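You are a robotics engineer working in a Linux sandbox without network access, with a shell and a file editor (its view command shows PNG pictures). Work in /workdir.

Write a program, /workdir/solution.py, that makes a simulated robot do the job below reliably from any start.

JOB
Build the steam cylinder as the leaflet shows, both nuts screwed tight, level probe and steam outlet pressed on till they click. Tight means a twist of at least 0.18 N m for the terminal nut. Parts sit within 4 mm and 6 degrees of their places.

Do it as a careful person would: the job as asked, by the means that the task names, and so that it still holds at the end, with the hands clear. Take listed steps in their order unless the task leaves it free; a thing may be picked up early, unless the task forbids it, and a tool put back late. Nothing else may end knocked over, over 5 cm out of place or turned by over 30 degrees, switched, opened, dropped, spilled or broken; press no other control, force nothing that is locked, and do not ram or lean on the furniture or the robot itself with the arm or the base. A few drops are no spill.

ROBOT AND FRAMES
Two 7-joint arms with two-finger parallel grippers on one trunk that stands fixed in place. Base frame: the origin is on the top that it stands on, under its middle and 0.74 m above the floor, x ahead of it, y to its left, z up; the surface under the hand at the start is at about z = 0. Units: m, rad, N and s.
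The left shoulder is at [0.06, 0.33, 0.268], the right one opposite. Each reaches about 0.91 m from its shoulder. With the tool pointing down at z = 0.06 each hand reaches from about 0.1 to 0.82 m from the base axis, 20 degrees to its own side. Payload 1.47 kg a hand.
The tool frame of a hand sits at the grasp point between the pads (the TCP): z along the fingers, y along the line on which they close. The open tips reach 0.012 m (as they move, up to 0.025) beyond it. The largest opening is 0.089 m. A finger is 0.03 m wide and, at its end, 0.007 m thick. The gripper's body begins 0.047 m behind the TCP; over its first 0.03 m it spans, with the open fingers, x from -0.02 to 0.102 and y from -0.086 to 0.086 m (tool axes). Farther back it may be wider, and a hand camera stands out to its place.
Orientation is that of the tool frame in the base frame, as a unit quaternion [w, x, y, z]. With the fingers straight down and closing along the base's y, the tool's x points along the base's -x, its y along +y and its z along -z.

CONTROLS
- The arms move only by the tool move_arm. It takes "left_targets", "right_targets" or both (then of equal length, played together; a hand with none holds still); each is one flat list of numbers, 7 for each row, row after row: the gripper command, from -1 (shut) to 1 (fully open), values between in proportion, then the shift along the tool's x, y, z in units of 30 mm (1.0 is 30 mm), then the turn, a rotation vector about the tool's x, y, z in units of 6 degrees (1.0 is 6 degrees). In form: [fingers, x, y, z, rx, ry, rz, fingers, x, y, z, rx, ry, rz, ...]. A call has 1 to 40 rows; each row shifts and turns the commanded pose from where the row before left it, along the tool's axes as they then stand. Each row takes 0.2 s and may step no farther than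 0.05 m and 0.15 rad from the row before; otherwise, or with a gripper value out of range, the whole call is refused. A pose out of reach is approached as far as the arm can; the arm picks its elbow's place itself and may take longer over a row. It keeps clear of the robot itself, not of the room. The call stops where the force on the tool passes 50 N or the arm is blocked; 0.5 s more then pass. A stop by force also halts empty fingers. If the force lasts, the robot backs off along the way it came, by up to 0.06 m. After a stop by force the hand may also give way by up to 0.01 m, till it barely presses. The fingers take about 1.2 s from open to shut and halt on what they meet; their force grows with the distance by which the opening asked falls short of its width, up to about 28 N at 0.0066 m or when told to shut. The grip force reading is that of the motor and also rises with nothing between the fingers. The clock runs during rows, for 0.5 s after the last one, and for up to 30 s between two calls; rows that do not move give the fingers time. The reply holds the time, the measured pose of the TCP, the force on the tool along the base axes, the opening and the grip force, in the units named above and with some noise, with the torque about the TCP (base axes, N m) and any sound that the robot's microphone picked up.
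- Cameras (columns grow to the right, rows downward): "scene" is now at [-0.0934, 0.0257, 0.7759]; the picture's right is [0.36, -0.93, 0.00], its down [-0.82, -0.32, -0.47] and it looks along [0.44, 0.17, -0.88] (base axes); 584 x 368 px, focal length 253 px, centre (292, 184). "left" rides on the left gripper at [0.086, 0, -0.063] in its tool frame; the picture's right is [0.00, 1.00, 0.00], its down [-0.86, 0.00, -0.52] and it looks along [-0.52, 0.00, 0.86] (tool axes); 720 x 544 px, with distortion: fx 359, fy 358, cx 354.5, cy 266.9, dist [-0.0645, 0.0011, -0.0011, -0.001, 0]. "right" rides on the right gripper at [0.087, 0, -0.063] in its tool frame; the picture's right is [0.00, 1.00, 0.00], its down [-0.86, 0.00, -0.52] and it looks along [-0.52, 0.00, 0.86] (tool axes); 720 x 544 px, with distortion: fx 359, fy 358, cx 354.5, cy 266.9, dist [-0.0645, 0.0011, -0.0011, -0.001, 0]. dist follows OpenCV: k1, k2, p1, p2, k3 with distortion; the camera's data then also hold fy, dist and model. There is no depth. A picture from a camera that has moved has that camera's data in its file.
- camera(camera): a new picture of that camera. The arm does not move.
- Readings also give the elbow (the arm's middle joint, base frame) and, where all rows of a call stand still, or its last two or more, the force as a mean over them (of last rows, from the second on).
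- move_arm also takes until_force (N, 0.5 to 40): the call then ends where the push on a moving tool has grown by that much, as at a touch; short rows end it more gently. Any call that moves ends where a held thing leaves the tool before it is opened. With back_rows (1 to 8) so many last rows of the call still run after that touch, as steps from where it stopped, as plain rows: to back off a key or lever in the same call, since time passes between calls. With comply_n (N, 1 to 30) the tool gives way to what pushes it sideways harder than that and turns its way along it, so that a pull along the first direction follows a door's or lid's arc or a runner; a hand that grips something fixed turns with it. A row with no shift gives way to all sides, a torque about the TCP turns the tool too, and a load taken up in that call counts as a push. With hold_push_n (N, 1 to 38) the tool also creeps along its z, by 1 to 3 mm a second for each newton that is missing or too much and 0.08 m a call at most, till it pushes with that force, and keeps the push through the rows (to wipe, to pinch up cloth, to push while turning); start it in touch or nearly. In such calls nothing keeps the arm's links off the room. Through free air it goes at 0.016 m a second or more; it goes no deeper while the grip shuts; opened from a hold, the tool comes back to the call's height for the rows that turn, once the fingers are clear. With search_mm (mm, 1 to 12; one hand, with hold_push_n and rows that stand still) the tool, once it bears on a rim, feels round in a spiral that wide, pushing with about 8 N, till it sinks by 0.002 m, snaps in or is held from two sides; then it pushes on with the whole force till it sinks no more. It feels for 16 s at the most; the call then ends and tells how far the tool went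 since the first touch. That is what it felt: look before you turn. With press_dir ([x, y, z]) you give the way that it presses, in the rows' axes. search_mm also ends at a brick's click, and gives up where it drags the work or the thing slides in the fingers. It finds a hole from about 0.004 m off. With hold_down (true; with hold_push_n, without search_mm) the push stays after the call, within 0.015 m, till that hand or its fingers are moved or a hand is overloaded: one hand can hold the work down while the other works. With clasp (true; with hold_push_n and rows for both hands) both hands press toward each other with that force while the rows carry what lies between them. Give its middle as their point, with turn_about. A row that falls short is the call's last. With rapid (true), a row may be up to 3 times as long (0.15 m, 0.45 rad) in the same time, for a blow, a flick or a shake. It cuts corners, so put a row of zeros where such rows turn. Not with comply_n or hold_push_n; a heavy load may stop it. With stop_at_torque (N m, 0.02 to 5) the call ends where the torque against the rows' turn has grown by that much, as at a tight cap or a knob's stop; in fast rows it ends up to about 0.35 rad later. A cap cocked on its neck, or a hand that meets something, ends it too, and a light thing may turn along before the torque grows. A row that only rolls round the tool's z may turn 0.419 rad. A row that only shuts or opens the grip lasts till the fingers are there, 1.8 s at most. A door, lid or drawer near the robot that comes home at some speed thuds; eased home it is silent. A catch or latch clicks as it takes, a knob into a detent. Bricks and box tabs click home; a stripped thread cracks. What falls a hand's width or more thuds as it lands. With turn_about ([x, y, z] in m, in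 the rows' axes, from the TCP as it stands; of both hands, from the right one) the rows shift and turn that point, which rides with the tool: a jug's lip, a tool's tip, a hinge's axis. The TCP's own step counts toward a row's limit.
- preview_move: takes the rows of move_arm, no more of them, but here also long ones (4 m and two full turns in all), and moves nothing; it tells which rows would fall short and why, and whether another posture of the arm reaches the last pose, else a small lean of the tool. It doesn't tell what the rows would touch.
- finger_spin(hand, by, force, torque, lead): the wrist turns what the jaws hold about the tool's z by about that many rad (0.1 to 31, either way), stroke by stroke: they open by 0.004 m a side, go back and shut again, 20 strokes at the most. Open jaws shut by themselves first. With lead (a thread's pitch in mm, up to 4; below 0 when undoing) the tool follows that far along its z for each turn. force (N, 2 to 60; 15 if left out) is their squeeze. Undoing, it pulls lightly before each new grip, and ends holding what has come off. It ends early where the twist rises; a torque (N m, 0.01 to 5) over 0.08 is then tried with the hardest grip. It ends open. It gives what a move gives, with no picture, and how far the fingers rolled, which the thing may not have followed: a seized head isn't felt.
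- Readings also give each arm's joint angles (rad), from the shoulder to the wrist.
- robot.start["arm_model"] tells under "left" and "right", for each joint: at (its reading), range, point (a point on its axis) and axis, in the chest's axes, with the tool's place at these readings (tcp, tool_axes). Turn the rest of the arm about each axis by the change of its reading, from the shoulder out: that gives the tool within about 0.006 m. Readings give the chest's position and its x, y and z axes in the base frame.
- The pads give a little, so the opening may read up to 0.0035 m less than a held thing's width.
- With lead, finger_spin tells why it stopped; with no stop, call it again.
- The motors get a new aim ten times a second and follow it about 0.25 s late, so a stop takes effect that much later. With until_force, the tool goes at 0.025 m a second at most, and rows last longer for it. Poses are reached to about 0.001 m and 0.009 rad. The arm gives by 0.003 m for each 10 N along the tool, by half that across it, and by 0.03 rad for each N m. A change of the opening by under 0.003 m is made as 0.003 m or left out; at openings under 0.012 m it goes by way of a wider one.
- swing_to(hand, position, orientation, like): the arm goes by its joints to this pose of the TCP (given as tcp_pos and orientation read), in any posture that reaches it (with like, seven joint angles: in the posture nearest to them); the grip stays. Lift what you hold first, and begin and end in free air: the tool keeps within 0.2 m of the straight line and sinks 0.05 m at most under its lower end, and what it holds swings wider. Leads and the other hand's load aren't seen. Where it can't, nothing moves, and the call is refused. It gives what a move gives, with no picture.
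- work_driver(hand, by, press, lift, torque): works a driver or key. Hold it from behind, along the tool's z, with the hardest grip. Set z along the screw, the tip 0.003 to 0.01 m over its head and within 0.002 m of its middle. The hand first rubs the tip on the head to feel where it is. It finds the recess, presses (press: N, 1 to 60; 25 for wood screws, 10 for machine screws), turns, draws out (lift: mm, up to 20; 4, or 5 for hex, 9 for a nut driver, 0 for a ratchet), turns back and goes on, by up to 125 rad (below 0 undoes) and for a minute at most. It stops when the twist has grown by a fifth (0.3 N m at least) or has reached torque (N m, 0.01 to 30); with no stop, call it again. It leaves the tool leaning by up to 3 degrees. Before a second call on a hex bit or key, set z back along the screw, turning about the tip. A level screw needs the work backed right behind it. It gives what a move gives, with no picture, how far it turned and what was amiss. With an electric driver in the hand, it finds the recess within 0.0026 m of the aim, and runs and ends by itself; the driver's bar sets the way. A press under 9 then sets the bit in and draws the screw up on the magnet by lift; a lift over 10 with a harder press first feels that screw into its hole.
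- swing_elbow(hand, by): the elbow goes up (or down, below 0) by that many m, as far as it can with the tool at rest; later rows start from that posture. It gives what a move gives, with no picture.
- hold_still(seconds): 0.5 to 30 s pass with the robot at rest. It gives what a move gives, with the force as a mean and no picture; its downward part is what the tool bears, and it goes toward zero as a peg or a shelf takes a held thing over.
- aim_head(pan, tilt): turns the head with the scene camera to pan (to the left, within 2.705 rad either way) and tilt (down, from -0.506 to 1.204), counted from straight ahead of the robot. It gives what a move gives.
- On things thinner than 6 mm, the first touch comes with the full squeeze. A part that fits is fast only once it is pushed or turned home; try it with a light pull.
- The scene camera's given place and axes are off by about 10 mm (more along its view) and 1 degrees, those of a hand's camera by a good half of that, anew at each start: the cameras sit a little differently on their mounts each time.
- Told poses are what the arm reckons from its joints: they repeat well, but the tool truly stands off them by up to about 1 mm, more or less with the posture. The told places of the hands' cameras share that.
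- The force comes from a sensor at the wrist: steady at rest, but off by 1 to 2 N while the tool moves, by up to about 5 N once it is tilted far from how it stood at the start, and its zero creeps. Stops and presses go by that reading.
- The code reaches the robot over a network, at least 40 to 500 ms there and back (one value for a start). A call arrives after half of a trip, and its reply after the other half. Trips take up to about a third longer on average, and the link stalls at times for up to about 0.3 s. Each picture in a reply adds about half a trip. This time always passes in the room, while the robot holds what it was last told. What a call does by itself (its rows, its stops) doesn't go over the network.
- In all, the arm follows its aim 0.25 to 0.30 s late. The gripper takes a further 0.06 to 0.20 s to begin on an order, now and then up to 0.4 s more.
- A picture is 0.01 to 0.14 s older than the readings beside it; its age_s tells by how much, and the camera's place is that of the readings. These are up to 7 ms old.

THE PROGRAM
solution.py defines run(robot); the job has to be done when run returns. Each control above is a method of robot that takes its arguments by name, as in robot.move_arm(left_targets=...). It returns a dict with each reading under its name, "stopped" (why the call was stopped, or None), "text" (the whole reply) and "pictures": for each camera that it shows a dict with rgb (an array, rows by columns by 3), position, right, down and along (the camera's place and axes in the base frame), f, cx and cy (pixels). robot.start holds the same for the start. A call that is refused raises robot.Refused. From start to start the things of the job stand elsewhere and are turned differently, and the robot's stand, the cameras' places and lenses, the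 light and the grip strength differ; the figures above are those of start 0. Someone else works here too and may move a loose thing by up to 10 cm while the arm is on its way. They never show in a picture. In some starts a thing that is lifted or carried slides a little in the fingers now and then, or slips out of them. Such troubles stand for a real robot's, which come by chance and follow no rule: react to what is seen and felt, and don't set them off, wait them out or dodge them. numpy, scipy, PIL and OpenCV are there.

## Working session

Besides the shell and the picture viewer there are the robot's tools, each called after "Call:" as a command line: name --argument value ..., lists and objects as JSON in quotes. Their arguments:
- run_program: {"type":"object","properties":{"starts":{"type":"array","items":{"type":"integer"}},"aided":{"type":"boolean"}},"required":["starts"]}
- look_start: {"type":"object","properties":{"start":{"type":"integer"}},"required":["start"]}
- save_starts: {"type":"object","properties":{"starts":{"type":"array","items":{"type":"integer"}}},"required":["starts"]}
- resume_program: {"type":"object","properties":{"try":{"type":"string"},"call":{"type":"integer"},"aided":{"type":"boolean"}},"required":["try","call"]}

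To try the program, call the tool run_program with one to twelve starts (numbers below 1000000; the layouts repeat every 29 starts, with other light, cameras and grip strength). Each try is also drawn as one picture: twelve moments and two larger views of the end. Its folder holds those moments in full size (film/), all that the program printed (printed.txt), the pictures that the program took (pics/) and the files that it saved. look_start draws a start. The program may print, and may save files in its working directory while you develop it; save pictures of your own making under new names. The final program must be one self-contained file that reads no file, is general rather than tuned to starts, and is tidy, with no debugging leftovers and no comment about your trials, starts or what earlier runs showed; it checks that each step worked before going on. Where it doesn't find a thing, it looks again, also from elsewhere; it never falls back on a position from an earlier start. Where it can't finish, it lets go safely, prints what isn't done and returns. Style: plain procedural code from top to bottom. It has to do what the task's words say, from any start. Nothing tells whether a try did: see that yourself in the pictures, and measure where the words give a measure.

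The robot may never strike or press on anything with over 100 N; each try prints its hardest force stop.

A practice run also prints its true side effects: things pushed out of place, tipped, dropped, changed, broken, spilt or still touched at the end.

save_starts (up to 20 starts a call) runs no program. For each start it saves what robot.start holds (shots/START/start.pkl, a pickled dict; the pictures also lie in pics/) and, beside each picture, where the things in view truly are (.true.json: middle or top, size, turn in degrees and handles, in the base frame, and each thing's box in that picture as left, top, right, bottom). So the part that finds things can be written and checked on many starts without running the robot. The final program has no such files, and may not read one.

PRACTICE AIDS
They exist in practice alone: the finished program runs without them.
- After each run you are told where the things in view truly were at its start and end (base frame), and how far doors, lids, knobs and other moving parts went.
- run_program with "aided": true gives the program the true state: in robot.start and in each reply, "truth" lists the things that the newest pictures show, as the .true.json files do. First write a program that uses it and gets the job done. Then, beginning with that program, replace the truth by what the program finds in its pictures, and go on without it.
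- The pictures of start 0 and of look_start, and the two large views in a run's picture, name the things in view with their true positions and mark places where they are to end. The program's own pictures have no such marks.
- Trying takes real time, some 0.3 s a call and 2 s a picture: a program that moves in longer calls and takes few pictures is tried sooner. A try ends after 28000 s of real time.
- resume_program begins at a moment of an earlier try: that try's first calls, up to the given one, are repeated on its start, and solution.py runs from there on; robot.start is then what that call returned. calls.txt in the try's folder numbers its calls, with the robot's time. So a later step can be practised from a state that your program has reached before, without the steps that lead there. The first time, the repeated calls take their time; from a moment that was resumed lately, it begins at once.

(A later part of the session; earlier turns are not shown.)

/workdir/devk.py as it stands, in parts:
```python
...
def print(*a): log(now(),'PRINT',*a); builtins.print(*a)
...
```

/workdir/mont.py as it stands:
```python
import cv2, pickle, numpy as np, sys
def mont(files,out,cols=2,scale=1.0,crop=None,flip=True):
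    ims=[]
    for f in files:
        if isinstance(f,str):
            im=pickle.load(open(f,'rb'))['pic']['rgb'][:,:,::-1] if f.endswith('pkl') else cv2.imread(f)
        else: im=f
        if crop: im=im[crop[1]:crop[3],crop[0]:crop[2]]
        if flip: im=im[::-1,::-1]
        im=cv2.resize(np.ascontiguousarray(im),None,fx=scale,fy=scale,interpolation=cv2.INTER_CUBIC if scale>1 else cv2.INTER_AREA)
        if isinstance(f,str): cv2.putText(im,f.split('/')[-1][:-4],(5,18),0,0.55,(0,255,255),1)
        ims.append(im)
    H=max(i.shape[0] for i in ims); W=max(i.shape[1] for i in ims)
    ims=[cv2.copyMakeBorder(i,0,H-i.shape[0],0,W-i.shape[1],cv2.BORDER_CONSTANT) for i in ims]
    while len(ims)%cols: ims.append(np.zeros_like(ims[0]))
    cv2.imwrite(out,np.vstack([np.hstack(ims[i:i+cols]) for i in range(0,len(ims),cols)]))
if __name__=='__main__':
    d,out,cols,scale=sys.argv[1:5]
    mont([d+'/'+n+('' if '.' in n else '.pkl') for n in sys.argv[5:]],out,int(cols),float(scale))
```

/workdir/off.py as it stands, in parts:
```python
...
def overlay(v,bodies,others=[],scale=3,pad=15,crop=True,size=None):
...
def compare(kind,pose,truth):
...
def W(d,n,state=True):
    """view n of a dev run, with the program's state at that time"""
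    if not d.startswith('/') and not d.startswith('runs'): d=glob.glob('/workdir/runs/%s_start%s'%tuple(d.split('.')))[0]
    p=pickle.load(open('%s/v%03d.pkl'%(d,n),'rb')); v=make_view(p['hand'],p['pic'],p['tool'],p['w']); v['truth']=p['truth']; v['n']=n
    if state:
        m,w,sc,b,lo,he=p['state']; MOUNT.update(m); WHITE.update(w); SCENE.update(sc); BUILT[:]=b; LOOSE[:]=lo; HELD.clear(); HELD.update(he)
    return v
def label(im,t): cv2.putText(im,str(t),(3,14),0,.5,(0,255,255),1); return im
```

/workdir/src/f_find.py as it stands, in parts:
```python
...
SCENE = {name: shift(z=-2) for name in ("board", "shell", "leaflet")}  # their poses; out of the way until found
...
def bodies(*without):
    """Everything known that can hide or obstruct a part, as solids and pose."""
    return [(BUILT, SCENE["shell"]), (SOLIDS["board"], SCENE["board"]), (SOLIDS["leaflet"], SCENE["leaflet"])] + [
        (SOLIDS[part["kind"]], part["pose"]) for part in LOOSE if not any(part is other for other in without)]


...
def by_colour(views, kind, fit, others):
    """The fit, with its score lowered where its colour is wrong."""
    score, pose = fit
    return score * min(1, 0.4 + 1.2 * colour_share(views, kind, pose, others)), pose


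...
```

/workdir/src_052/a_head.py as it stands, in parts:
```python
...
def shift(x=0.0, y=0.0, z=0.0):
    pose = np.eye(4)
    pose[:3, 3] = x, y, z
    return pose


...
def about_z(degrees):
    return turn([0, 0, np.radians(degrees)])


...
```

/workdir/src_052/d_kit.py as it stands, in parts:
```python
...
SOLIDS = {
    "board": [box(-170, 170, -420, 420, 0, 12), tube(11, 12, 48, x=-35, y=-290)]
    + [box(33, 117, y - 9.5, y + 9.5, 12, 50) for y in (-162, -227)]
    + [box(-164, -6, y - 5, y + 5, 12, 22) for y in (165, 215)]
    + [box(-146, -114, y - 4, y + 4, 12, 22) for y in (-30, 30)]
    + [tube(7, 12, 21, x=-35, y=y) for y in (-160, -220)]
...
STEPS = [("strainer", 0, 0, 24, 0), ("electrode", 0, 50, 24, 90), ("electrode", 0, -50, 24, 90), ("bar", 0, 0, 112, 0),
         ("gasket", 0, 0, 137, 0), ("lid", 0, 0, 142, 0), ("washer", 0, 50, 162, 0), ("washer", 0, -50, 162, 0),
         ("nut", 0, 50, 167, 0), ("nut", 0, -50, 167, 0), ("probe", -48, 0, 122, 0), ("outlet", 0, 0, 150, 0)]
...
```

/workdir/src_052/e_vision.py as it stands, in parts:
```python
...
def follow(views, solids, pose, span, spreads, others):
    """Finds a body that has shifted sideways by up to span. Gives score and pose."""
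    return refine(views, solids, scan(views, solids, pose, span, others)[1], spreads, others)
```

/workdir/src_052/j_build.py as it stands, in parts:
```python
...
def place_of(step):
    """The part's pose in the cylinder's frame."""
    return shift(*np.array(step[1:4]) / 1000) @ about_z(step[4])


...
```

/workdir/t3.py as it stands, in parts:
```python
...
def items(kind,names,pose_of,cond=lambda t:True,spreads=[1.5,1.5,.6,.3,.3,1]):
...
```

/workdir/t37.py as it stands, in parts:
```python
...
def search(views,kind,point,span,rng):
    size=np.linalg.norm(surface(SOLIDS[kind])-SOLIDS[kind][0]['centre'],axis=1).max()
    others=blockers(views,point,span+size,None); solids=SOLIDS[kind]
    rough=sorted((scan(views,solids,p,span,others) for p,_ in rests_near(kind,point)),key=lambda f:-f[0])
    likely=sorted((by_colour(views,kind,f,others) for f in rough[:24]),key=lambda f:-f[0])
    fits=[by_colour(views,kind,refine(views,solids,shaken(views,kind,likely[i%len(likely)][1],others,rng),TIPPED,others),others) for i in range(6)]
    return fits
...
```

```bash
cd /workdir; awk '/STEP 4/{p=1} p' runs/053_start1094/log.txt | head -90 | cut -c1-230
```

```text
 476.0   39 #201 STEP 4 gasket
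 486.2   40 #206   identify v43,44 0.70 gasket [270.4, 369.3, 24.6] t0.1 h0 ERR [0.4, -0.7, -0.4] true t0 y-90
 486.2   40 #206   grasp left y-222 l0 [317.8, 422.6, 48.3] w 0.008400000000000001 open 0.0224 pad [0.0, 0.0, 23.4]
 494.0   40 #209   follow v45 0.75 d [-0.7, 0.1, 0.0] gasket [269.7, 369.4, 24.7] t0.1 h0 ERR [-0.3, -0.6, -0.3] true t0 y-90
 511.3   41 #216   DROP gasket 11.4 s after pick at [317.2, 422.7, 48.3] now [425.5, 194.2, 197.5] move_arm False
 511.3   41 #216 PRINT the gasket has slipped
 511.3   41 #216 STEP 4 gasket
 527.4   42 #225   review v46,47 [355.5, 179.5, -0.0] -0.4 p[0.4, 0.2] c[-0.5, 49.7] s[-0.4, 49.5] c[0.7, -51.9] s[0.5, -52.1] [[0.355, 0.18, 0.081]]
 527.4   42 #225   seated v46,47 0.79 dz 7.6 gasket [360.5, 181.6, 147.1] t6.1 h-1 ERR [0.5, -0.4, -0.9] true t6 y-126
 567.3   46 #241   identify v52,53 0.60 lid [440.5, 369.5, 24.9] t0.0 h0 ERR [0.5, -0.5, 0.9] true t0 y-90
 567.3   49 #241   lead 0 v48,49,50,51 0.28 probe [207.1, -170.5, 19.8] t90.0 h83 ERR [0.1, -1.5, -0.2] true t90 y-7
 583.9   50 #247   identify v54,55 0.53 probe [207.3, -170.7, 20.4] t90.0 h83 ERR [0.3, -1.7, 0.4] true t90 y-7
 583.9   53 #247 stock 7 of 7 l[441, 369] t0 o[240, -131] t101 p[209, -154] t90 w[321, -41] t0 w[321, 19] t0 n[276, -43] t0 n[319, -164] t0
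 583.9   54 #247   grasp left y-266 l0 [428.9, 186.6, 178.0] w 0.008400000000000001 open 0.0224 pad [0.0, 0.0, 23.8]
 601.2   54 #253   follow v56 0.62 d [-0.5, 0.0, 0.0] gasket [360.0, 181.6, 147.1] t6.1 h-1 ERR [0.0, -0.4, -0.9] true t6 y-126
 617.4   54 #259   grip v57 0.57 d [0.1, -0.6, -2.8] [1.3, -0.0, -0.2] w 0.008 gasket [356.6, 178.6, 174.7] t1.3 h100 ERR [0.6, -0.4, 0.7] true t2 y-119 PRIOR  [-0.1, -0.2, 0.7] 
 617.4   54 #259   review v57 [355.5, 179.5, 0.1] -0.3 p[0.4, 0.1] c[-0.6, 49.9] s[-0.4, 49.5] c[0.6, -51.7] s[0.5, -52.1] [[0.355, 0.18, 0.081]]
     640.2   54 #265 move_ l {'hold_push_n': 8, 'search_mm': 4} p [418.6, 189.4, 166.8] y-262 l-1 q [22, -11, -2, 139, 2, 53, -63] F [-0.9, 0.6, 1.1] w 0.008 the left tool went since the first touch: [-0.0079, -0.0021, -0.0075] | 
 641.2   54 #266   sink True dz -5.2 F [-0.4, 0.5, 0.2]
 656.5   55 #273   review v58,59 [356.2, 179.3, 0.3] -0.8 p[0.4, 0.1] c[-0.6, 49.9] s[-0.4, 49.5] c[0.6, -51.7] s[0.5, -52.1] [[0.356, 0.18, 0.081]]
 656.5   55 #273   seated v58,59 0.69 dz 8.4 gasket [349.1, 180.0, 147.8] t6.1 h-0 ERR [0.1, -1.0, -0.2] true t7 y-123
 656.5   55 #273 PRINT the gasket does not sit in its place
 656.5   55 #273 STEP 4 gasket
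 666.0   56 #277   review v60,61 [356.2, 179.5, 0.0] -0.7 p[0.4, 0.1] c[-0.5, 50.5] s[-0.4, 50.1] c[0.9, -49.6] s[0.6, -50.2] [[0.356, 0.18, 0.081]]
 666.0   56 #277   seated v60,61 0.51 dz -0.0 gasket [349.1, 180.4, 139.5] t2.7 h-1 ERR [0.1, -0.6, -8.5] true t7 y-123
 703.6   62 #292   identify v66,67 0.60 lid [440.5, 369.4, 24.9] t0.1 h0 ERR [0.5, -0.6, 0.9] true t0 y-90
 703.6   68 #292 stock 7 of 7 l[441, 369] t0 o[240, -131] t101 p[209, -154] t90 w[321, -41] t0 w[321, 19] t0 n[276, -43] t0 n[319, -164] t0
 703.6   68 #292 RESULT gasket ok 2
 703.6   68 #292 STEP 5 lid
 719.8   70 #296   identify v68,69 0.56 lid [440.6, 369.5, 24.7] t0.1 h0 ERR [0.6, -0.5, 0.7] true t0 y-90
 719.8   70 #296   grasp left y-180 l0 [440.6, 369.5, 45.0] w 0.024 open 0.0380 pad [0.0, 0.0, 16.9]
 727.3   70 #299   follow v70 0.38 d [-0.4, 0.1, 0.0] lid [440.2, 369.5, 24.1] t0.1 h0 ERR [0.2, -0.5, 0.1] true t0 y-90
 744.0   71 #307   grip v71 0.32 d [-0.0, 0.1, -2.9] [-0.0, 0.0, -0.4] w 0.026 lid [356.7, 179.2, 220.3] t0.0 h-0 ERR [1.7, -0.8, 1.3] true t0 y-90 PRIOR  [0.7, -0.7, -0.5] 
 744.0   71 #307   review v71 [356.3, 179.4, -0.3] -0.7 p[0.3, 0.1] c[-0.6, 50.6] s[-0.4, 50.4] c[0.7, -49.7] s[0.4, -50.1] [[0.356, 0.18, 0.081]]
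 750.3   71 #309   sink True dz -0.5 F [1.4, 0.2, 2.4]
     770.2   71 #312 move_ l {'hold_push_n': 8, 'search_mm': 4} p [354.5, 185.7, 184.8] y-184 l1 q [25, -24, 1, 148, 0, 57, 22] F [-3.0, -6.6, 9.7] w 0.026 the left tool went since the first touch: [-0.0024, 0.0066, 0.0012]
 771.6   71 #313   sink False dz 13.4 F [0.2, -2.4, -0.8]
 780.8   71 #318   grip v72 0.29 d [0.0, 0.4, -2.7] [-0.0, -0.0, -0.4] w 0.026 lid [355.6, 178.3, 218.4] t0.1 h-0 ERR [0.6, -0.7, 1.4] true t1 y-90 PRIOR  [0.6, -0.3, 1.7] 
 780.8   71 #318   review v72 [355.1, 180.1, -0.6] -0.7 p[0.3, 0.1] c[-0.6, 50.6] s[-0.4, 50.4] c[0.7, -49.7] s[0.4, -50.1] [[0.354, 0.181, 0.081]]
     795.5   71 #324 move_ l {'hold_push_n': 8, 'search_mm': 4} p [355.3, 182.6, 184.2] y-181 l1 q [24, -23, 3, 147, 1, 58, 26] F [0.0, 0.5, 1.1] w 0.026 the left tool went since the first touch: [-0.0003, 0.003, -0.0313] | stoppe
 796.6   71 #325   sink True dz -0.6 F [-0.2, 0.3, 2.6]
     816.3   71 #328 move_ l {'hold_push_n': 8, 'search_mm': 4} p [353.8, 183.9, 184.3] y-180 l0 q [23, -24, 4, 148, 1, 58, 26] F [1.2, 1.9, 6.9] w 0.026 the left tool went since the first touch: [-0.0017, 0.0013, 0.0002]
 817.8   71 #329   sink False dz 12.9 F [2.4, -0.9, 0.3]
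 827.0   72 #334   grip v73 0.29 d [-0.0, 0.5, -2.4] [-0.1, -0.0, -0.5] w 0.026 lid [353.8, 180.4, 218.6] t0.4 h0 ERR [0.8, -0.6, 1.6] true t2 y-90 PRIOR  [0.8, -0.5, 1.8] 
 827.0   72 #334   review v73 [355.0, 179.9, -0.4] -0.7 p[0.3, 0.1] c[-0.6, 50.6] s[-0.4, 50.4] c[0.7, -49.7] s[0.4, -50.1] [[0.354, 0.18, 0.081]]
     841.1   72 #340 move_ l {'hold_push_n': 8, 'search_mm': 4} p [355.9, 183.4, 184.3] y-180 l1 q [22, -23, 5, 147, 1, 58, 26] F [0.4, 0.2, 1.0] w 0.026 the left tool went since the first touch: [-0.0004, 0.0031, -0.0314] | stopp
 842.2   72 #341   sink True dz -0.8 F [0.2, 0.4, 2.6]
     857.6   72 #344 move_ l {'hold_push_n': 8, 'search_mm': 4} p [353.0, 178.4, 184.2] y-180 l1 q [22, -24, 5, 147, 2, 58, 25] F [0.6, -1.8, 6.5] w 0.026 the left tool went since the first touch: [-0.003, -0.0048, 0.0003]
 859.0   72 #345   sink False dz 12.4 F [0.1, -1.1, 1.1]
 862.0   72 #346 PRINT the lid does not go into its place
 862.0   72 #346 STEP 5 lid
 892.5   73 #360   review v74,75 [355.2, 179.3, 0.2] -0.8 p[0.3, 0.1] c[-0.6, 50.6] s[-0.4, 50.4] c[0.7, -49.7] s[0.4, -50.1] [[0.355, 0.18, 0.081]]
 892.5   73 #360   seated v74,75 0.09 None
 930.8   78 #375   identify v80,81 0.61 lid [440.2, 369.4, 24.9] t0.0 h-0 ERR [0.2, -0.6, 0.9] true t0 y-90
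 930.8   85 #375 stock 7 of 7 l[440, 369] t0 o[240, -131] t101 p[209, -154] t90 w[321, -41] t0 w[321, 19] t0 n[276, -43] t0 n[319, -164] t0
 947.4   86 #379   identify v82,83 0.57 lid [440.4, 369.4, 24.8] t0.1 h0 ERR [0.4, -0.6, 0.8] true t0 y-90
 947.4   86 #379   grasp left y-180 l0 [440.4, 369.4, 45.0] w 0.024 open 0.0380 pad [0.0, 0.0, 16.9]
 954.9   87 #382   follow v84 0.36 d [-0.3, -0.0, 0.0] lid [440.0, 369.3, 24.1] t0.1 h0 ERR [0.0, -0.7, 0.1] true t0 y-90
 971.9   87 #390   grip v85 0.41 d [-0.0, 0.5, -2.7] [0.0, 0.0, 0.2] w 0.026 lid [355.4, 179.1, 220.2] t0.2 h-1 ERR [0.4, -0.9, 1.2] true t0 y-91 PRIOR  [-0.2, -0.4, 0.3] 
 971.9   87 #390   review v85 [355.2, 179.2, -0.1] -0.8 p[0.1, 0.4] c[-0.6, 50.6] s[-0.3, 50.4] c[0.9, -49.8] s[1.1, -49.4] [[0.355, 0.18, 0.081]]
 978.1   87 #392   sink True dz -0.1 F [-0.2, 0.5, 2.3]
     997.8   87 #395 move_ l {'hold_push_n': 8, 'search_mm': 4} p [359.1, 181.3, 184.8] y-181 l0 q [26, -24, 1, 147, 0, 56, 25] F [-0.5, -0.3, 7.3] w 0.026 the left tool went since the first touch: [0.003, 0.0014, 0.0]
 999.1   87 #396   sink False dz 12.7 F [-0.1, 0.6, 0.9]
1008.1   87 #401   grip v86 0.36 d [-0.0, 0.6, -2.9] [0.1, -0.0, 0.3] w 0.026 lid [353.6, 178.9, 219.9] t0.3 h-2 ERR [0.6, -0.1, 0.9] true t1 y-92 PRIOR  [0.7, -0.1, 0.7] 
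1008.1   87 #401   review v86 [355.9, 180.1, -0.1] -0.8 p[0.1, 0.4] c[-0.6, 50.6] s[-0.3, 50.4] c[0.9, -49.8] s[1.1, -49.4] [[0.356, 0.181, 0.081]]
1017.3   88 #406   sink True dz 0.2 F [-0.8, -0.3, 2.3]
    1037.3   88 #409 move_ l {'hold_push_n': 8, 'search_mm': 4} p [356.2, 181.3, 184.7] y-181 l0 q [24, -24, 2, 148, 1, 57, 25] F [-2.0, 0.9, 7.9] w 0.026 the left tool went since the first touch: [-0.0004, 0.0005, -0.0002]
1038.7   88 #410   sink False dz 13.1 F [-0.4, 0.1, 0.7]
1048.1   88 #415   grip v87 0.37 d [0.0, 0.4, -3.1] [0.2, -0.0, -0.1] w 0.026 lid [355.5, 179.4, 219.5] t0.6 h-1 ERR [0.5, -0.6, 1.5] true t0 y-91 PRIOR  [0.5, -0.8, 1.3] 
1048.1   88 #415   review v87 [356.1, 179.9, -0.3] -0.8 p[0.1, 0.4] c[-0.6, 50.6] s[-0.3, 50.4] c[0.9, -49.8] s[1.1, -49.4] [[0.356, 0.181, 0.081]]
1057.9   88 #420   sink True dz 0.8 F [-0.6, 0.1, 0.8]
    1077.8   88 #423 move_ l {'hold_push_n': 8, 'search_mm': 4} p [355.0, 182.3, 185.0] y-180 l-1 q [23, -25, 4, 149, 2, 56, 25] F [1.7, 2.4, 6.7] w 0.026 the left tool went since the first touch: [-0.0015, 0.0022, 0.0]
1079.3   88 #424   sink False dz 13.7 F [0.8, -0.4, 0.6]
1082.4   88 #425 PRINT the lid does not go into its place
1082.4   88 #425 STEP 5 lid
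1112.8   89 #439   review v88,89 [355.3, 180.3, -0.3] -1.0 p[0.1, 0.4] c[-0.6, 50.6] s[-0.3, 50.4] c[0.9, -49.8] s[1.1, -49.4] [[0.355, 0.181, 0.081]]
1112.8   89 #439   seated v88,89 0.08 None
1150.2   94 #454   identify v94,95 0.59 lid [440.5, 369.3, 24.8] t0.0 h-0 ERR [0.5, -0.7, 0.8] true t0 y-90
1150.2  100 #454 stock 7 of 7 l[440, 369] t0 o[240, -131] t101 p[209, -154] t90 w[321, -41] t0 w[321, 19] t0 n[276, -43] t0 n[319, -164] t0
1166.1  101 #458   identify v96,97 0.59 lid [440.6, 369.1, 25.0] t0.0 h-0 ERR [0.6, -0.9, 1.0] true t0 y-90
1166.1  102 #458   grasp left y-180 l0 [440.6, 369.1, 44.9] w 0.024 open 0.0380 pad [0.0, 0.0, 16.9]
1173.6  102 #461   follow v98 0.36 d [-0.6, 0.2, 0.0] lid [440.0, 369.3, 24.1] t0.0 h-0 ERR [-0.0, -0.7, 0.1] true t0 y-90
1190.1  102 #469   grip v99 0.44 d [-0.0, 0.4, -1.7] [0.1, 0.0, 0.1] w 0.026 lid [355.8, 179.8, 219.2] t0.0 h-1 ERR [0.8, -0.2, 1.2] true t0 y-91 PRIOR  [0.6, 0.2, 0.4] 
1190.1  102 #469   review v99 [355.3, 180.1, -0.7] -1.0 p[0.0, 0.4] c[-0.8, 51.2] s[-0.5, 51.1] c[1.1, -49.4] s[0.8, -49.2] [[0.355, 0.181, 0.081]]
1196.1  102 #471   sink True dz 0.5 F [-0.7, 0.6, 3.6]
    1216.1  102 #474 move_ l {'hold_push_n': 8, 'search_mm': 4} p [355.2, 175.3, 184.8] y-179 l-0 q [25, -24, 3, 148, 1, 56, 28] F [2.9, 2.0, 5.4] w 0.026 the left tool went since the first touch: [-0.0008, -0.0052, 0.0001]
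1217.6  102 #475   sink False dz 12.1 F [1.9, 1.6, 1.6]
1226.8  103 #480   grip v100 0.28 d [-0.0, 0.5, -0.9] [0.3, 0.0, -0.3] w 0.026 lid [352.8, 180.1, 217.7] t0.7 h-1 ERR [-0.2, -0.9, 0.7] true t2 y-91 PRIOR  [-0.2, -0.7, 1.5] 
1226.8  103 #480   review v100 [355.7, 179.1, -0.5] -1.0 p[0.0, 0.4] c[-0.8, 51.2] s[-0.5, 51.1] c[1.1, -49.4] s[0.8, -49.2] [[0.355, 0.18, 0.081]]
    1242.8  103 #486 move_ l {'hold_push_n': 8, 'search_mm': 4} p [356.8, 176.6, 184.2] y-181 l1 q [24, -23, 3, 146, 2, 58, 25] F [-0.2, 0.1, 1.0] w 0.026 the left tool went since the first touch: [-0.0002, -0.0028, -0.0315] | sto
```

```bash
cd /workdir; cat > t117.py <<'E'
exec(open('/workdir/off.py').read())
d='runs/053_start1094'
ims=[]
for ns in ((46,47),(58,59),(60,61)):
    vs=[W(d,n) for n in ns]; step=STEPS[4]; kind='gasket'; home=SCENE['shell']@place_of(step); others=bodies()
    for h in np.arange(0,.0135,.003):
        s,p=by_colour(vs,kind,follow(vs,SOLIDS[kind],shift(z=h)@home,.005,(1.5,1.5,1.5,2,2,2),others),others)
        print(ns,h,'%.2f'%s,compare(kind,p,vs[0]['truth'])[0])
    ims+=[label(overlay(v,[(SOLIDS[kind],p)],others,size=480),v['n']) for v in vs]
ims+=[label(cv2.resize(W(d,57)['lens']['rgb'][:,:,::-1].copy(),(480,363)),57)]
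mont(ims,'v1.png',3,flip=False)
E
python3 t117.py; grep -h "seated" runs/04[1]*/log.txt runs/05*/log.txt runs/03[79]*/log.txt | grep -v None | wc -l
```

```text
(46, 47) 0.0 0.79 gasket e[0.5, -0.4, -0.9] tilt 6/6 dyaw 0.0
(46, 47) 0.003 0.78 gasket e[0.5, -0.4, -0.9] tilt 6/6 dyaw 0.0
(46, 47) 0.006 0.48 gasket e[0.4, -0.5, -0.6] tilt 3/6 dyaw 0.0
(46, 47) 0.009000000000000001 0.53 gasket e[0.3, -0.5, 1.1] tilt 4/6 dyaw 0.0
(46, 47) 0.012 0.47 gasket e[0.1, -0.6, 4.7] tilt 2/6 dyaw 0.0
(58, 59) 0.0 0.52 gasket e[-0.1, -1.1, -9.0] tilt 2/7 dyaw 0.0
(58, 59) 0.003 0.52 gasket e[-0.1, -1.0, -5.8] tilt 0/7 dyaw 0.0
(58, 59) 0.006 0.53 gasket e[-0.1, -1.0, -2.8] tilt 3/7 dyaw 0.0
(58, 59) 0.009000000000000001 0.45 gasket e[0.1, -1.0, -0.7] tilt 1/7 dyaw 0.0
(58, 59) 0.012 0.69 gasket e[0.1, -1.0, -0.2] tilt 6/7 dyaw 0.0
(60, 61) 0.0 0.51 gasket e[0.1, -0.6, -8.5] tilt 3/7 dyaw 0.0
(60, 61) 0.003 0.19 gasket e[8.5, -1.8, -4.4] tilt 2/7 dyaw 0.0
(60, 61) 0.006 0.24 gasket e[8.4, -1.8, -1.0] tilt 2/7 dyaw 0.0
(60, 61) 0.009000000000000001 0.24 gasket e[8.4, -1.7, -0.8] tilt 2/7 dyaw 0.0
(60, 61) 0.012 0.25 gasket e[8.8, -1.9, 1.4] tilt 6/7 dyaw 0.0
499
```

View /workdir/v1.png

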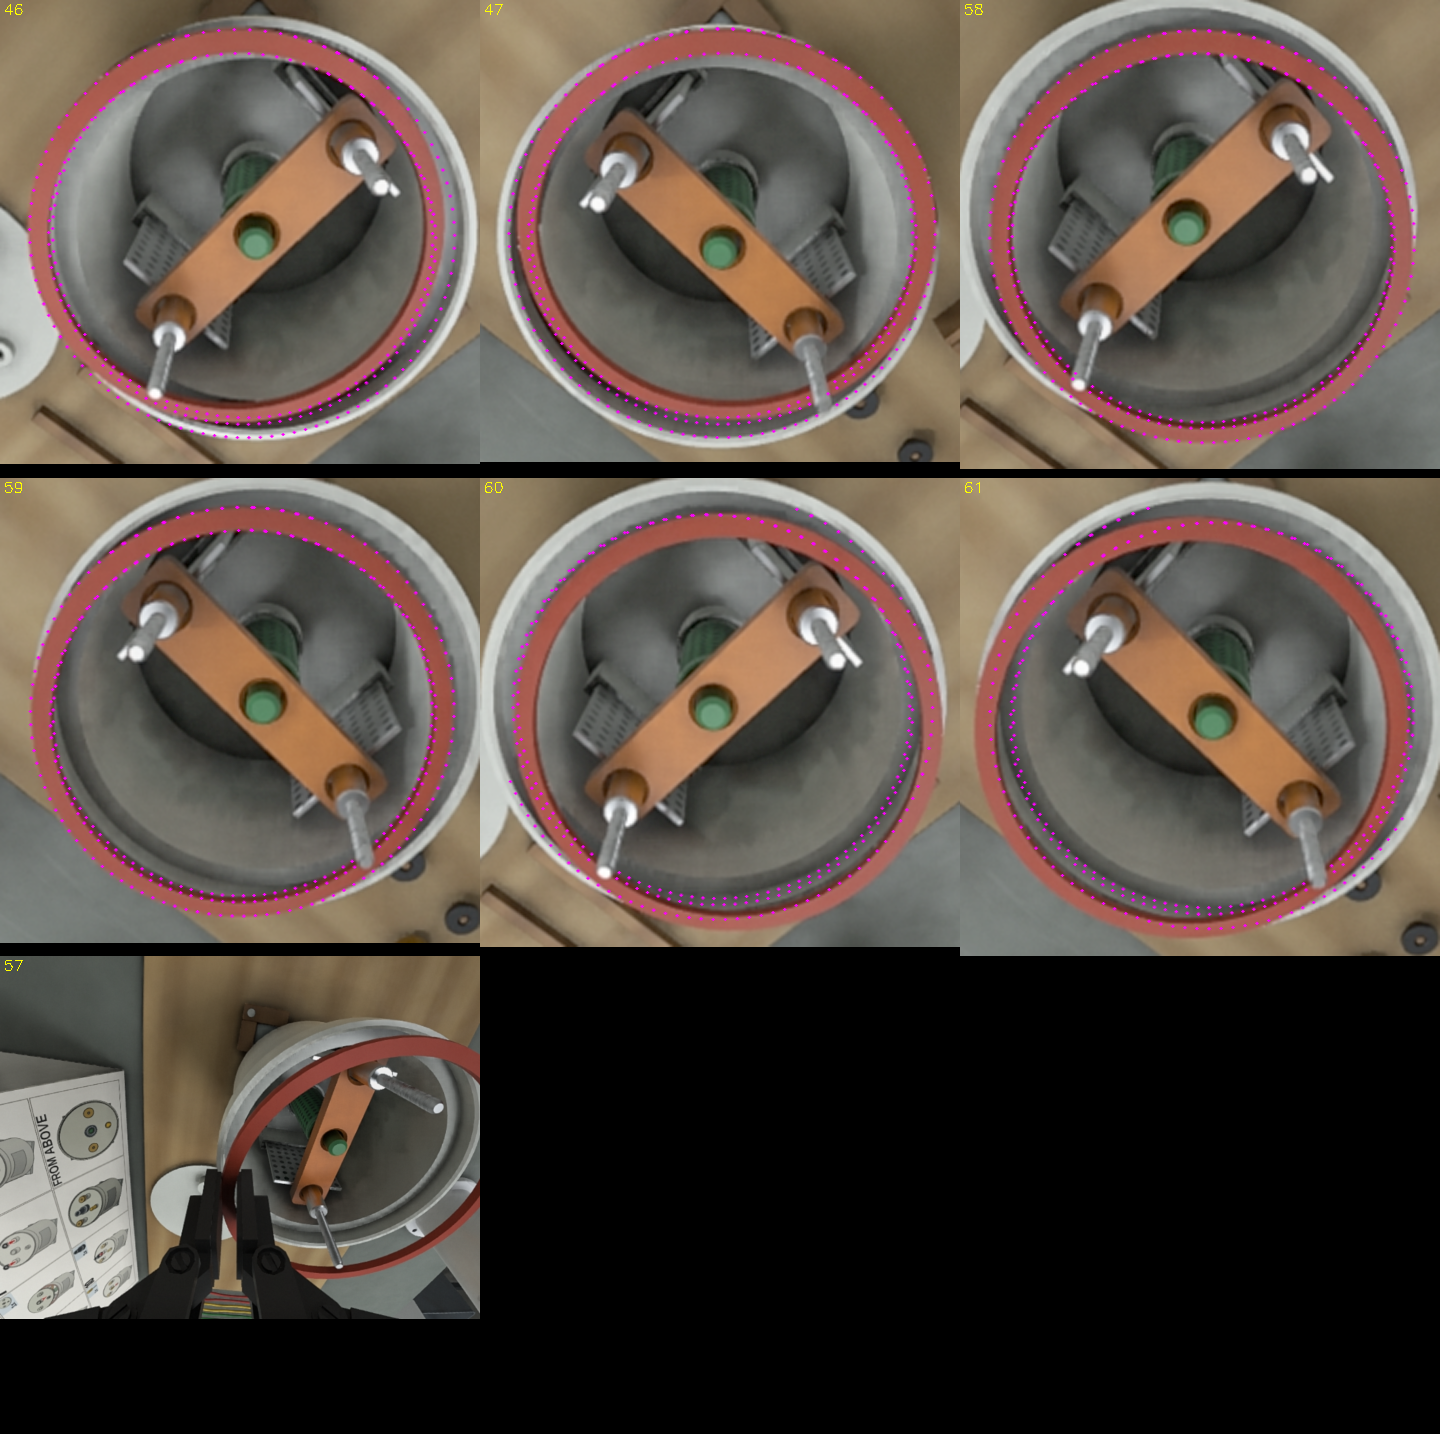

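```bash
cd /workdir; cat > t118.py <<'E'
exec(open('/workdir/off.py').read())
import re,collections
R=collections.defaultdict(list)
for f in sorted(glob.glob('runs/0[345]*/log.txt')):
    if f<'runs/036': continue
    step=None; sh=None
    for l in open(f):
        m=re.search(r'STEP (\d+)',l)
        if m: step=STEPS[int(m.group(1))]
        m=re.search(r'review v\S+ \[(.*?)\] (\S+)',l)
        if m: sh=shift(*np.array(eval(m.group(1)))/1000)@about_z(float(m.group(2)))
        m=re.search(r'seated (v\S+) (\S+) dz (\S+) (\w+) \[(.*?)\] t(\S+)',l)
        if m:
            c=np.array(eval(m.group(5)))/1000; off=np.linalg.norm((c-(sh@place_of(step))[:3,3])[:2])*1000
            R[step[0]].append((round(off,1),float(m.group(3)),float(m.group(6)),float(m.group(2)),f[5:-8],m.group(1)))
for k,v in R.items():
    h=[x for x in v if x[1]<3]; print(k,len(h),sorted(h)[::-1][:5])
E
python3 t118.py; grep -h -A0 "hold_push_n" runs/0[345]*/log.txt | wc -l;  for f in runs/03[6-9]*/log.txt runs/0[45]*/log.txt; do awk -v F=$f '/STEP/{w=($0 ~ /gasket/)} w && /(sink|seated|hold_push|grip v)/{print substr(F,6,14), $0}' $f; done | grep -B1 -A2 hold_push | cut -c1-250 | head -60
```

```text
strainer 59 [(np.float64(1.4), -0.3, 1.0, 0.51, '053_start1089', 'v19,20'), (np.float64(1.3), 0.0, 1.4, 0.37, '041_start1077', 'v21,22'), (np.float64(1.3), -0.0, 0.9, 0.5, '053_start1093', 'v19,20'), (np.float64(1.2), 0.1, 0.8, 0.45, '039_start1067', 'v19,20'), (np.float64(1.2), -0.0, 1.0, 0.48, '041_start1068', 'v19,20')]
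electrode 106 [(np.float64(3.0), 0.8, 0.2, 0.33, '041_start1074', 'v33,34'), (np.float64(2.6), 0.2, 0.6, 0.44, '040_start1065', 'v17,18'), (np.float64(2.5), 0.3, 0.4, 0.35, '053_start1092', 'v33,34'), (np.float64(2.4), 0.5, 0.2, 0.38, '041_start1079', 'v31,32'), (np.float64(2.4), 0.4, 0.9, 0.46, '041_start1069', 'v27,28')]
bar 46 [(np.float64(2.4), 0.8, 0.5, 0.73, '037_start1019', 'v52,53'), (np.float64(1.7), 0.5, 1.8, 0.65, '053_start1089', 'v41,42'), (np.float64(1.6), 0.9, 1.6, 0.7, '037_start1042', 'v43,44'), (np.float64(1.5), 1.1, 1.6, 0.69, '041_start1077', 'v43,44'), (np.float64(1.5), 0.7, 8.2, 0.67, '041_start1073', 'v43,44')]
gasket 39 [(np.float64(7.2), -0.0, 2.7, 0.51, '053_start1094', 'v60,61'), (np.float64(1.6), -0.1, 1.1, 0.68, '041_start1074', 'v49,50'), (np.float64(1.5), 0.3, 1.2, 0.72, '039_start1067', 'v92,93'), (np.float64(1.4), -0.1, 0.6, 0.75, '041_start1070', 'v47,48'), (np.float64(1.4), -0.3, 0.6, 0.73, '039_start1058', 'v115,116')]
lid 30 [(np.float64(1.4), 0.4, 0.8, 0.4, '037_start1031', 'v55,56'), (np.float64(1.0), 0.6, 0.1, 0.53, '041_start1075', 'v53,54'), (np.float64(1.0), 0.6, 0.0, 0.53, '053_start1091', 'v55,56'), (np.float64(0.9), 0.2, 0.4, 0.54, '053_start1090', 'v59,60'), (np.float64(0.8), 0.5, 0.0, 0.48, '037_start1026', 'v57,58')]
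washer 55 [(np.float64(1.9), 0.1, 1.6, 0.62, '037_start1019', 'v87,88'), (np.float64(1.8), 0.5, 0.6, 0.61, '041_start1072', 'v67,68'), (np.float64(1.6), -0.4, 1.5, 0.49, '053_start1095', 'v96,97'), (np.float64(1.5), -0.1, 2.0, 0.55, '041_start1077', 'v89,90'), (np.float64(1.4), -0.0, 1.4, 0.55, '037_start1040', 'v98,99')]
nut 54 [(np.float64(1.3), -0.5, 0.3, 0.55, '037_start1019', 'v130,131'), (np.float64(1.3), -0.6, 0.4, 0.53, '041_start1070', 'v83,84'), (np.float64(1.2), 1.5, 1.4, 0.58, '037_start1031', 'v80,81'), (np.float64(1.2), 0.0, 1.0, 0.54, '037_start1018', 'v83,84'), (np.float64(1.1), 0.1, 1.0, 0.51, '041_start1079', 'v83,84')]
probe 25 [(np.float64(1.2), -1.0, 1.2, 0.69, '041_start1072', 'v123,124'), (np.float64(1.1), -0.7, 1.0, 0.6, '037_start1018', 'v95,96'), (np.float64(0.9), -0.7, 0.5, 0.59, '041_start1079', 'v95,96'), (np.float64(0.9), -1.3, 1.0, 0.59, '041_start1077', 'v142,143'), (np.float64(0.7), -0.5, 0.9, 0.64, '041_start1070', 'v95,96')]
outlet 52 [(np.float64(0.9), 2.3, 0.2, 0.53, '044_start261', 'v32,33'), (np.float64(0.9), 2.2, 0.1, 0.46, '041_start1076', 'v138,139'), (np.float64(0.7), 2.1, 0.2, 0.52, '041_start1075', 'v116,117'), (np.float64(0.7), 2.0, 0.2, 0.53, '037_start1042', 'v107,108'), (np.float64(0.7), 1.4, 0.1, 0.53, '041_start1072', 'v135,136')]
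183
053_start1094/  617.4   54 #259   grip v57 0.57 d [0.1, -0.6, -2.8] [1.3, -0.0, -0.2] w 0.008 gasket [356.6, 178.6, 174.7] t1.3 h100 ERR [0.6, -0.4, 0.7] true t2 y-119 PRIOR  [-0.1, -0.2, 0.7] 
053_start1094/      640.2   54 #265 move_ l {'hold_push_n': 8, 'search_mm': 4} p [418.6, 189.4, 166.8] y-262 l-1 q [22, -11, -2, 139, 2, 53, -63] F [-0.9, 0.6, 1.1] w 0.008 the left tool went since the first touch: [-0.0079, -0.0021, -0.0075] | stopp
053_start1094/  641.2   54 #266   sink True dz -5.2 F [-0.4, 0.5, 0.2]
053_start1094/  656.5   55 #273   seated v58,59 0.69 dz 8.4 gasket [349.1, 180.0, 147.8] t6.1 h-0 ERR [0.1, -1.0, -0.2] true t7 y-123
```

```bash
cd /workdir; cat src/c_solids.py | tail -60; for s in 1093 1091 1089 1088; do grep -B4 "no way" runs/053_start$s/log.txt | head -5 | cut -c1-200; done
```

```text
    closest = -(local[:, :2] * ray[:, :2]).sum(axis=1) / square
    miss = (local[:, :2] ** 2).sum(axis=1) / square - closest ** 2
    outer = np.sqrt(np.maximum(size[0] ** 2 / square - miss, 0))
    inner = np.sqrt(np.maximum((solid["hole"] + 0.00015) ** 2 / square - miss, 0)) * (solid["hole"] > 0)
    first, last = np.maximum(first, closest - outer), np.minimum(last, closest + outer)
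    return (first < last) & ((first < closest - inner) | (last > closest + inner))


def edges_of(solid, spacing, eye=None):
    """Points along a solid's edges and their directions, with a tube's outline as seen from eye."""
    size, curves = solid["size"], []

    def line(centre, axis):
        count = int(np.clip(2 * size[axis] / spacing, 1, 60))
        direction = np.tile(np.eye(3)[axis], (count, 1))
        curves.append((centre + direction * size[axis] * ((2 * np.arange(count) + 1) / count - 1)[:, None], direction))

    if solid["round"]:
        for radius in filter(None, (size[0], solid["hole"])):
            angle = np.linspace(0, 2 * np.pi, int(np.clip(6.3 * radius / spacing, 8, 100)), endpoint=False)
            spoke = np.c_[np.cos(angle), np.sin(angle), 0 * angle]
            along = np.c_[-spoke[:, 1], spoke[:, 0], 0 * angle]
            curves += [(radius * spoke + side * size[2] * UP, along) for side in (-1, 1)]
        if eye is None:
            angles = np.linspace(0, 2 * np.pi, int(np.clip(6.3 * size[0] / spacing, 4, 40)), endpoint=False)
        else:
            towards = eye - solid["centre"]
            spread = np.arccos(min(1, size[0] / max(np.hypot(*towards[:2]), 1e-9)))
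            angles = np.radians(heading(towards)) + np.array([-spread, spread] if spread else [])
        for angle in angles:
            line(size[0] * np.array([np.cos(angle), np.sin(angle), 0]), 2)
    else:
        for axis in range(3):
            for signs in ((0, -1, -1), (0, -1, 1), (0, 1, -1), (0, 1, 1)):
                line(size * np.roll(signs, axis), axis)
    points, directions = map(np.vstack, zip(*curves))
    return points + solid["centre"], directions


def finger_reach(opening):
    """How far the fingertips stand beyond the TCP; they move on an arc."""
    return np.sqrt(0.055 ** 2 - (opening / 2 - 0.009) ** 2) - 0.03004


def fingers(opening, closing_to=None):
    """Both fingers in the tool's frame; with closing_to, the room that they sweep."""
    narrow = opening if closing_to is None else closing_to
    inner, outer, tip = 500 * narrow, 500 * opening, 1000 * finger_reach(narrow)
    solids = []
    for side in (-1, 1):
        solids += [box(-15, 15, side * inner, side * (outer + 7), tip - 10, tip),
                   box(-15, 15, side * inner, side * (outer + 13), tip - 44, tip - 10),
                   box(-15, 15, side * (inner + 2), side * (outer + 26), tip - 56, tip - 44),
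                   box(-15, 15, side * (inner + 2), side * (outer + 47), -92, tip - 56)]
    return solids


HAND_BODY = [box(-25, 25, -53, 53, -80, -44), box(-37, 37, -53, 53, -150, -80), box(-54, -30, -16, 16, -120, -78),
             box(66, 104, -16, 16, -98, -53), box(30, 66, -8, 8, -125, -78), tube(54, -178, -150), tube(42, -290, -178)]

1009.8  100 #426   seated v101,102 0.08 None
1060.5  109 #445   identify v107,108 0.52 washer [345.0, 145.6, 14.8] t0.0 h-0 ERR [-1.0, -1.4, -0.2] true t0 y-114
1060.5  112 #445 stock 5 of 5 o[207, -34] t101 p[308, -176] t90 w[345, 146] t0 n[201, 45] t0 n[324, 116] t0
1084.0  113 #453   identify v109,110 0.53 washer [344.7, 145.0, 14.2] t0.0 h0 ERR [-1.3, -2.0, -0.8] true t0 y-114
1084.0  141 #453 PRINT no way was found to grip the washer
1348.6  144 #609   identify v141,142 0.47 probe [187.3, -80.9, 18.7] t84.2 h-11 ERR [-0.7, 0.1, -1.3] true t90 y81
1375.5  149 #618   identify v143,144 0.61 washer [358.0, 80.8, 14.7] t0.0 h-0 ERR [0.0, -0.2, -0.3] true t180 y-93
1375.5  152 #618 stock 5 of 5 o[275, -70] t101 p[204, -84] t84 w[358, 81] t0 n[331, -212] t0 n[443, -177] t0
1404.3  153 #628   identify v145,146 0.66 washer [358.1, 80.6, 15.1] t0.0 h0 ERR [0.1, -0.4, 0.1] true t180 y-93
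1404.3  213 #628 PRINT no way was found to grip the washer
1058.9  105 #406   lead 2 v86,87,88,89 0.22 washer [539.5, 181.8, 12.0] t90.0 h-0 ERR [0.5, 1.8, 9.0] true t180 y94
1075.5  106 #412   identify v96,97 0.48 washer [540.1, 180.4, 3.2] t0.0 h0 ERR [1.1, 0.4, 0.2] true t180 y94
1075.5  109 #412 stock 6 of 6 o[114, -49] t101 p[169, -77] t104 w[321, -30] t0 w[540, 180] t0 n[298, -222] t0 n[295, 19] t0
1092.8  110 #418   identify v98,99 0.47 washer [540.3, 180.3, 3.5] t0.0 h0 ERR [1.3, 0.3, 0.5] true t180 y94
1092.8  207 #418 PRINT no way was found to grip the washer
2055.2  225 #836   seated v190,191 0.08 None
2104.5  238 #855   identify v196,197 0.51 probe [427.0, -10.5, 19.2] t87.3 h172 ERR [-0.0, 0.5, -0.8] true t90 y83
2104.5  238 #855 stock 2 of 2 o[185, -158] t127 p[410, -8] t87
2125.1  240 #865   identify v198,199 0.49 probe [427.1, -10.5, 19.0] t86.9 h172 ERR [0.1, 0.5, -1.0] true t90 y83
2125.1  270 #865 PRINT no way was found to grip the probe
```

```bash
cd /workdir; cat > t119.py <<'E'
exec(open('/workdir/off.py').read())
ims=[]
for d,ns in (('1093',(109,110)),('1091',(145,146)),('1089',(98,99)),('1088',(198,199))):
    for n in ns: ims.append(label(cv2.resize(W('053.'+d,n)['lens']['rgb'][:,:,::-1].copy(),None,fx=.66,fy=.66,interpolation=cv2.INTER_AREA),d+' '+str(n)))
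mont(ims,'v1.png',4,flip=False)
E
python3 t119.py
```

```text
(no output)
```

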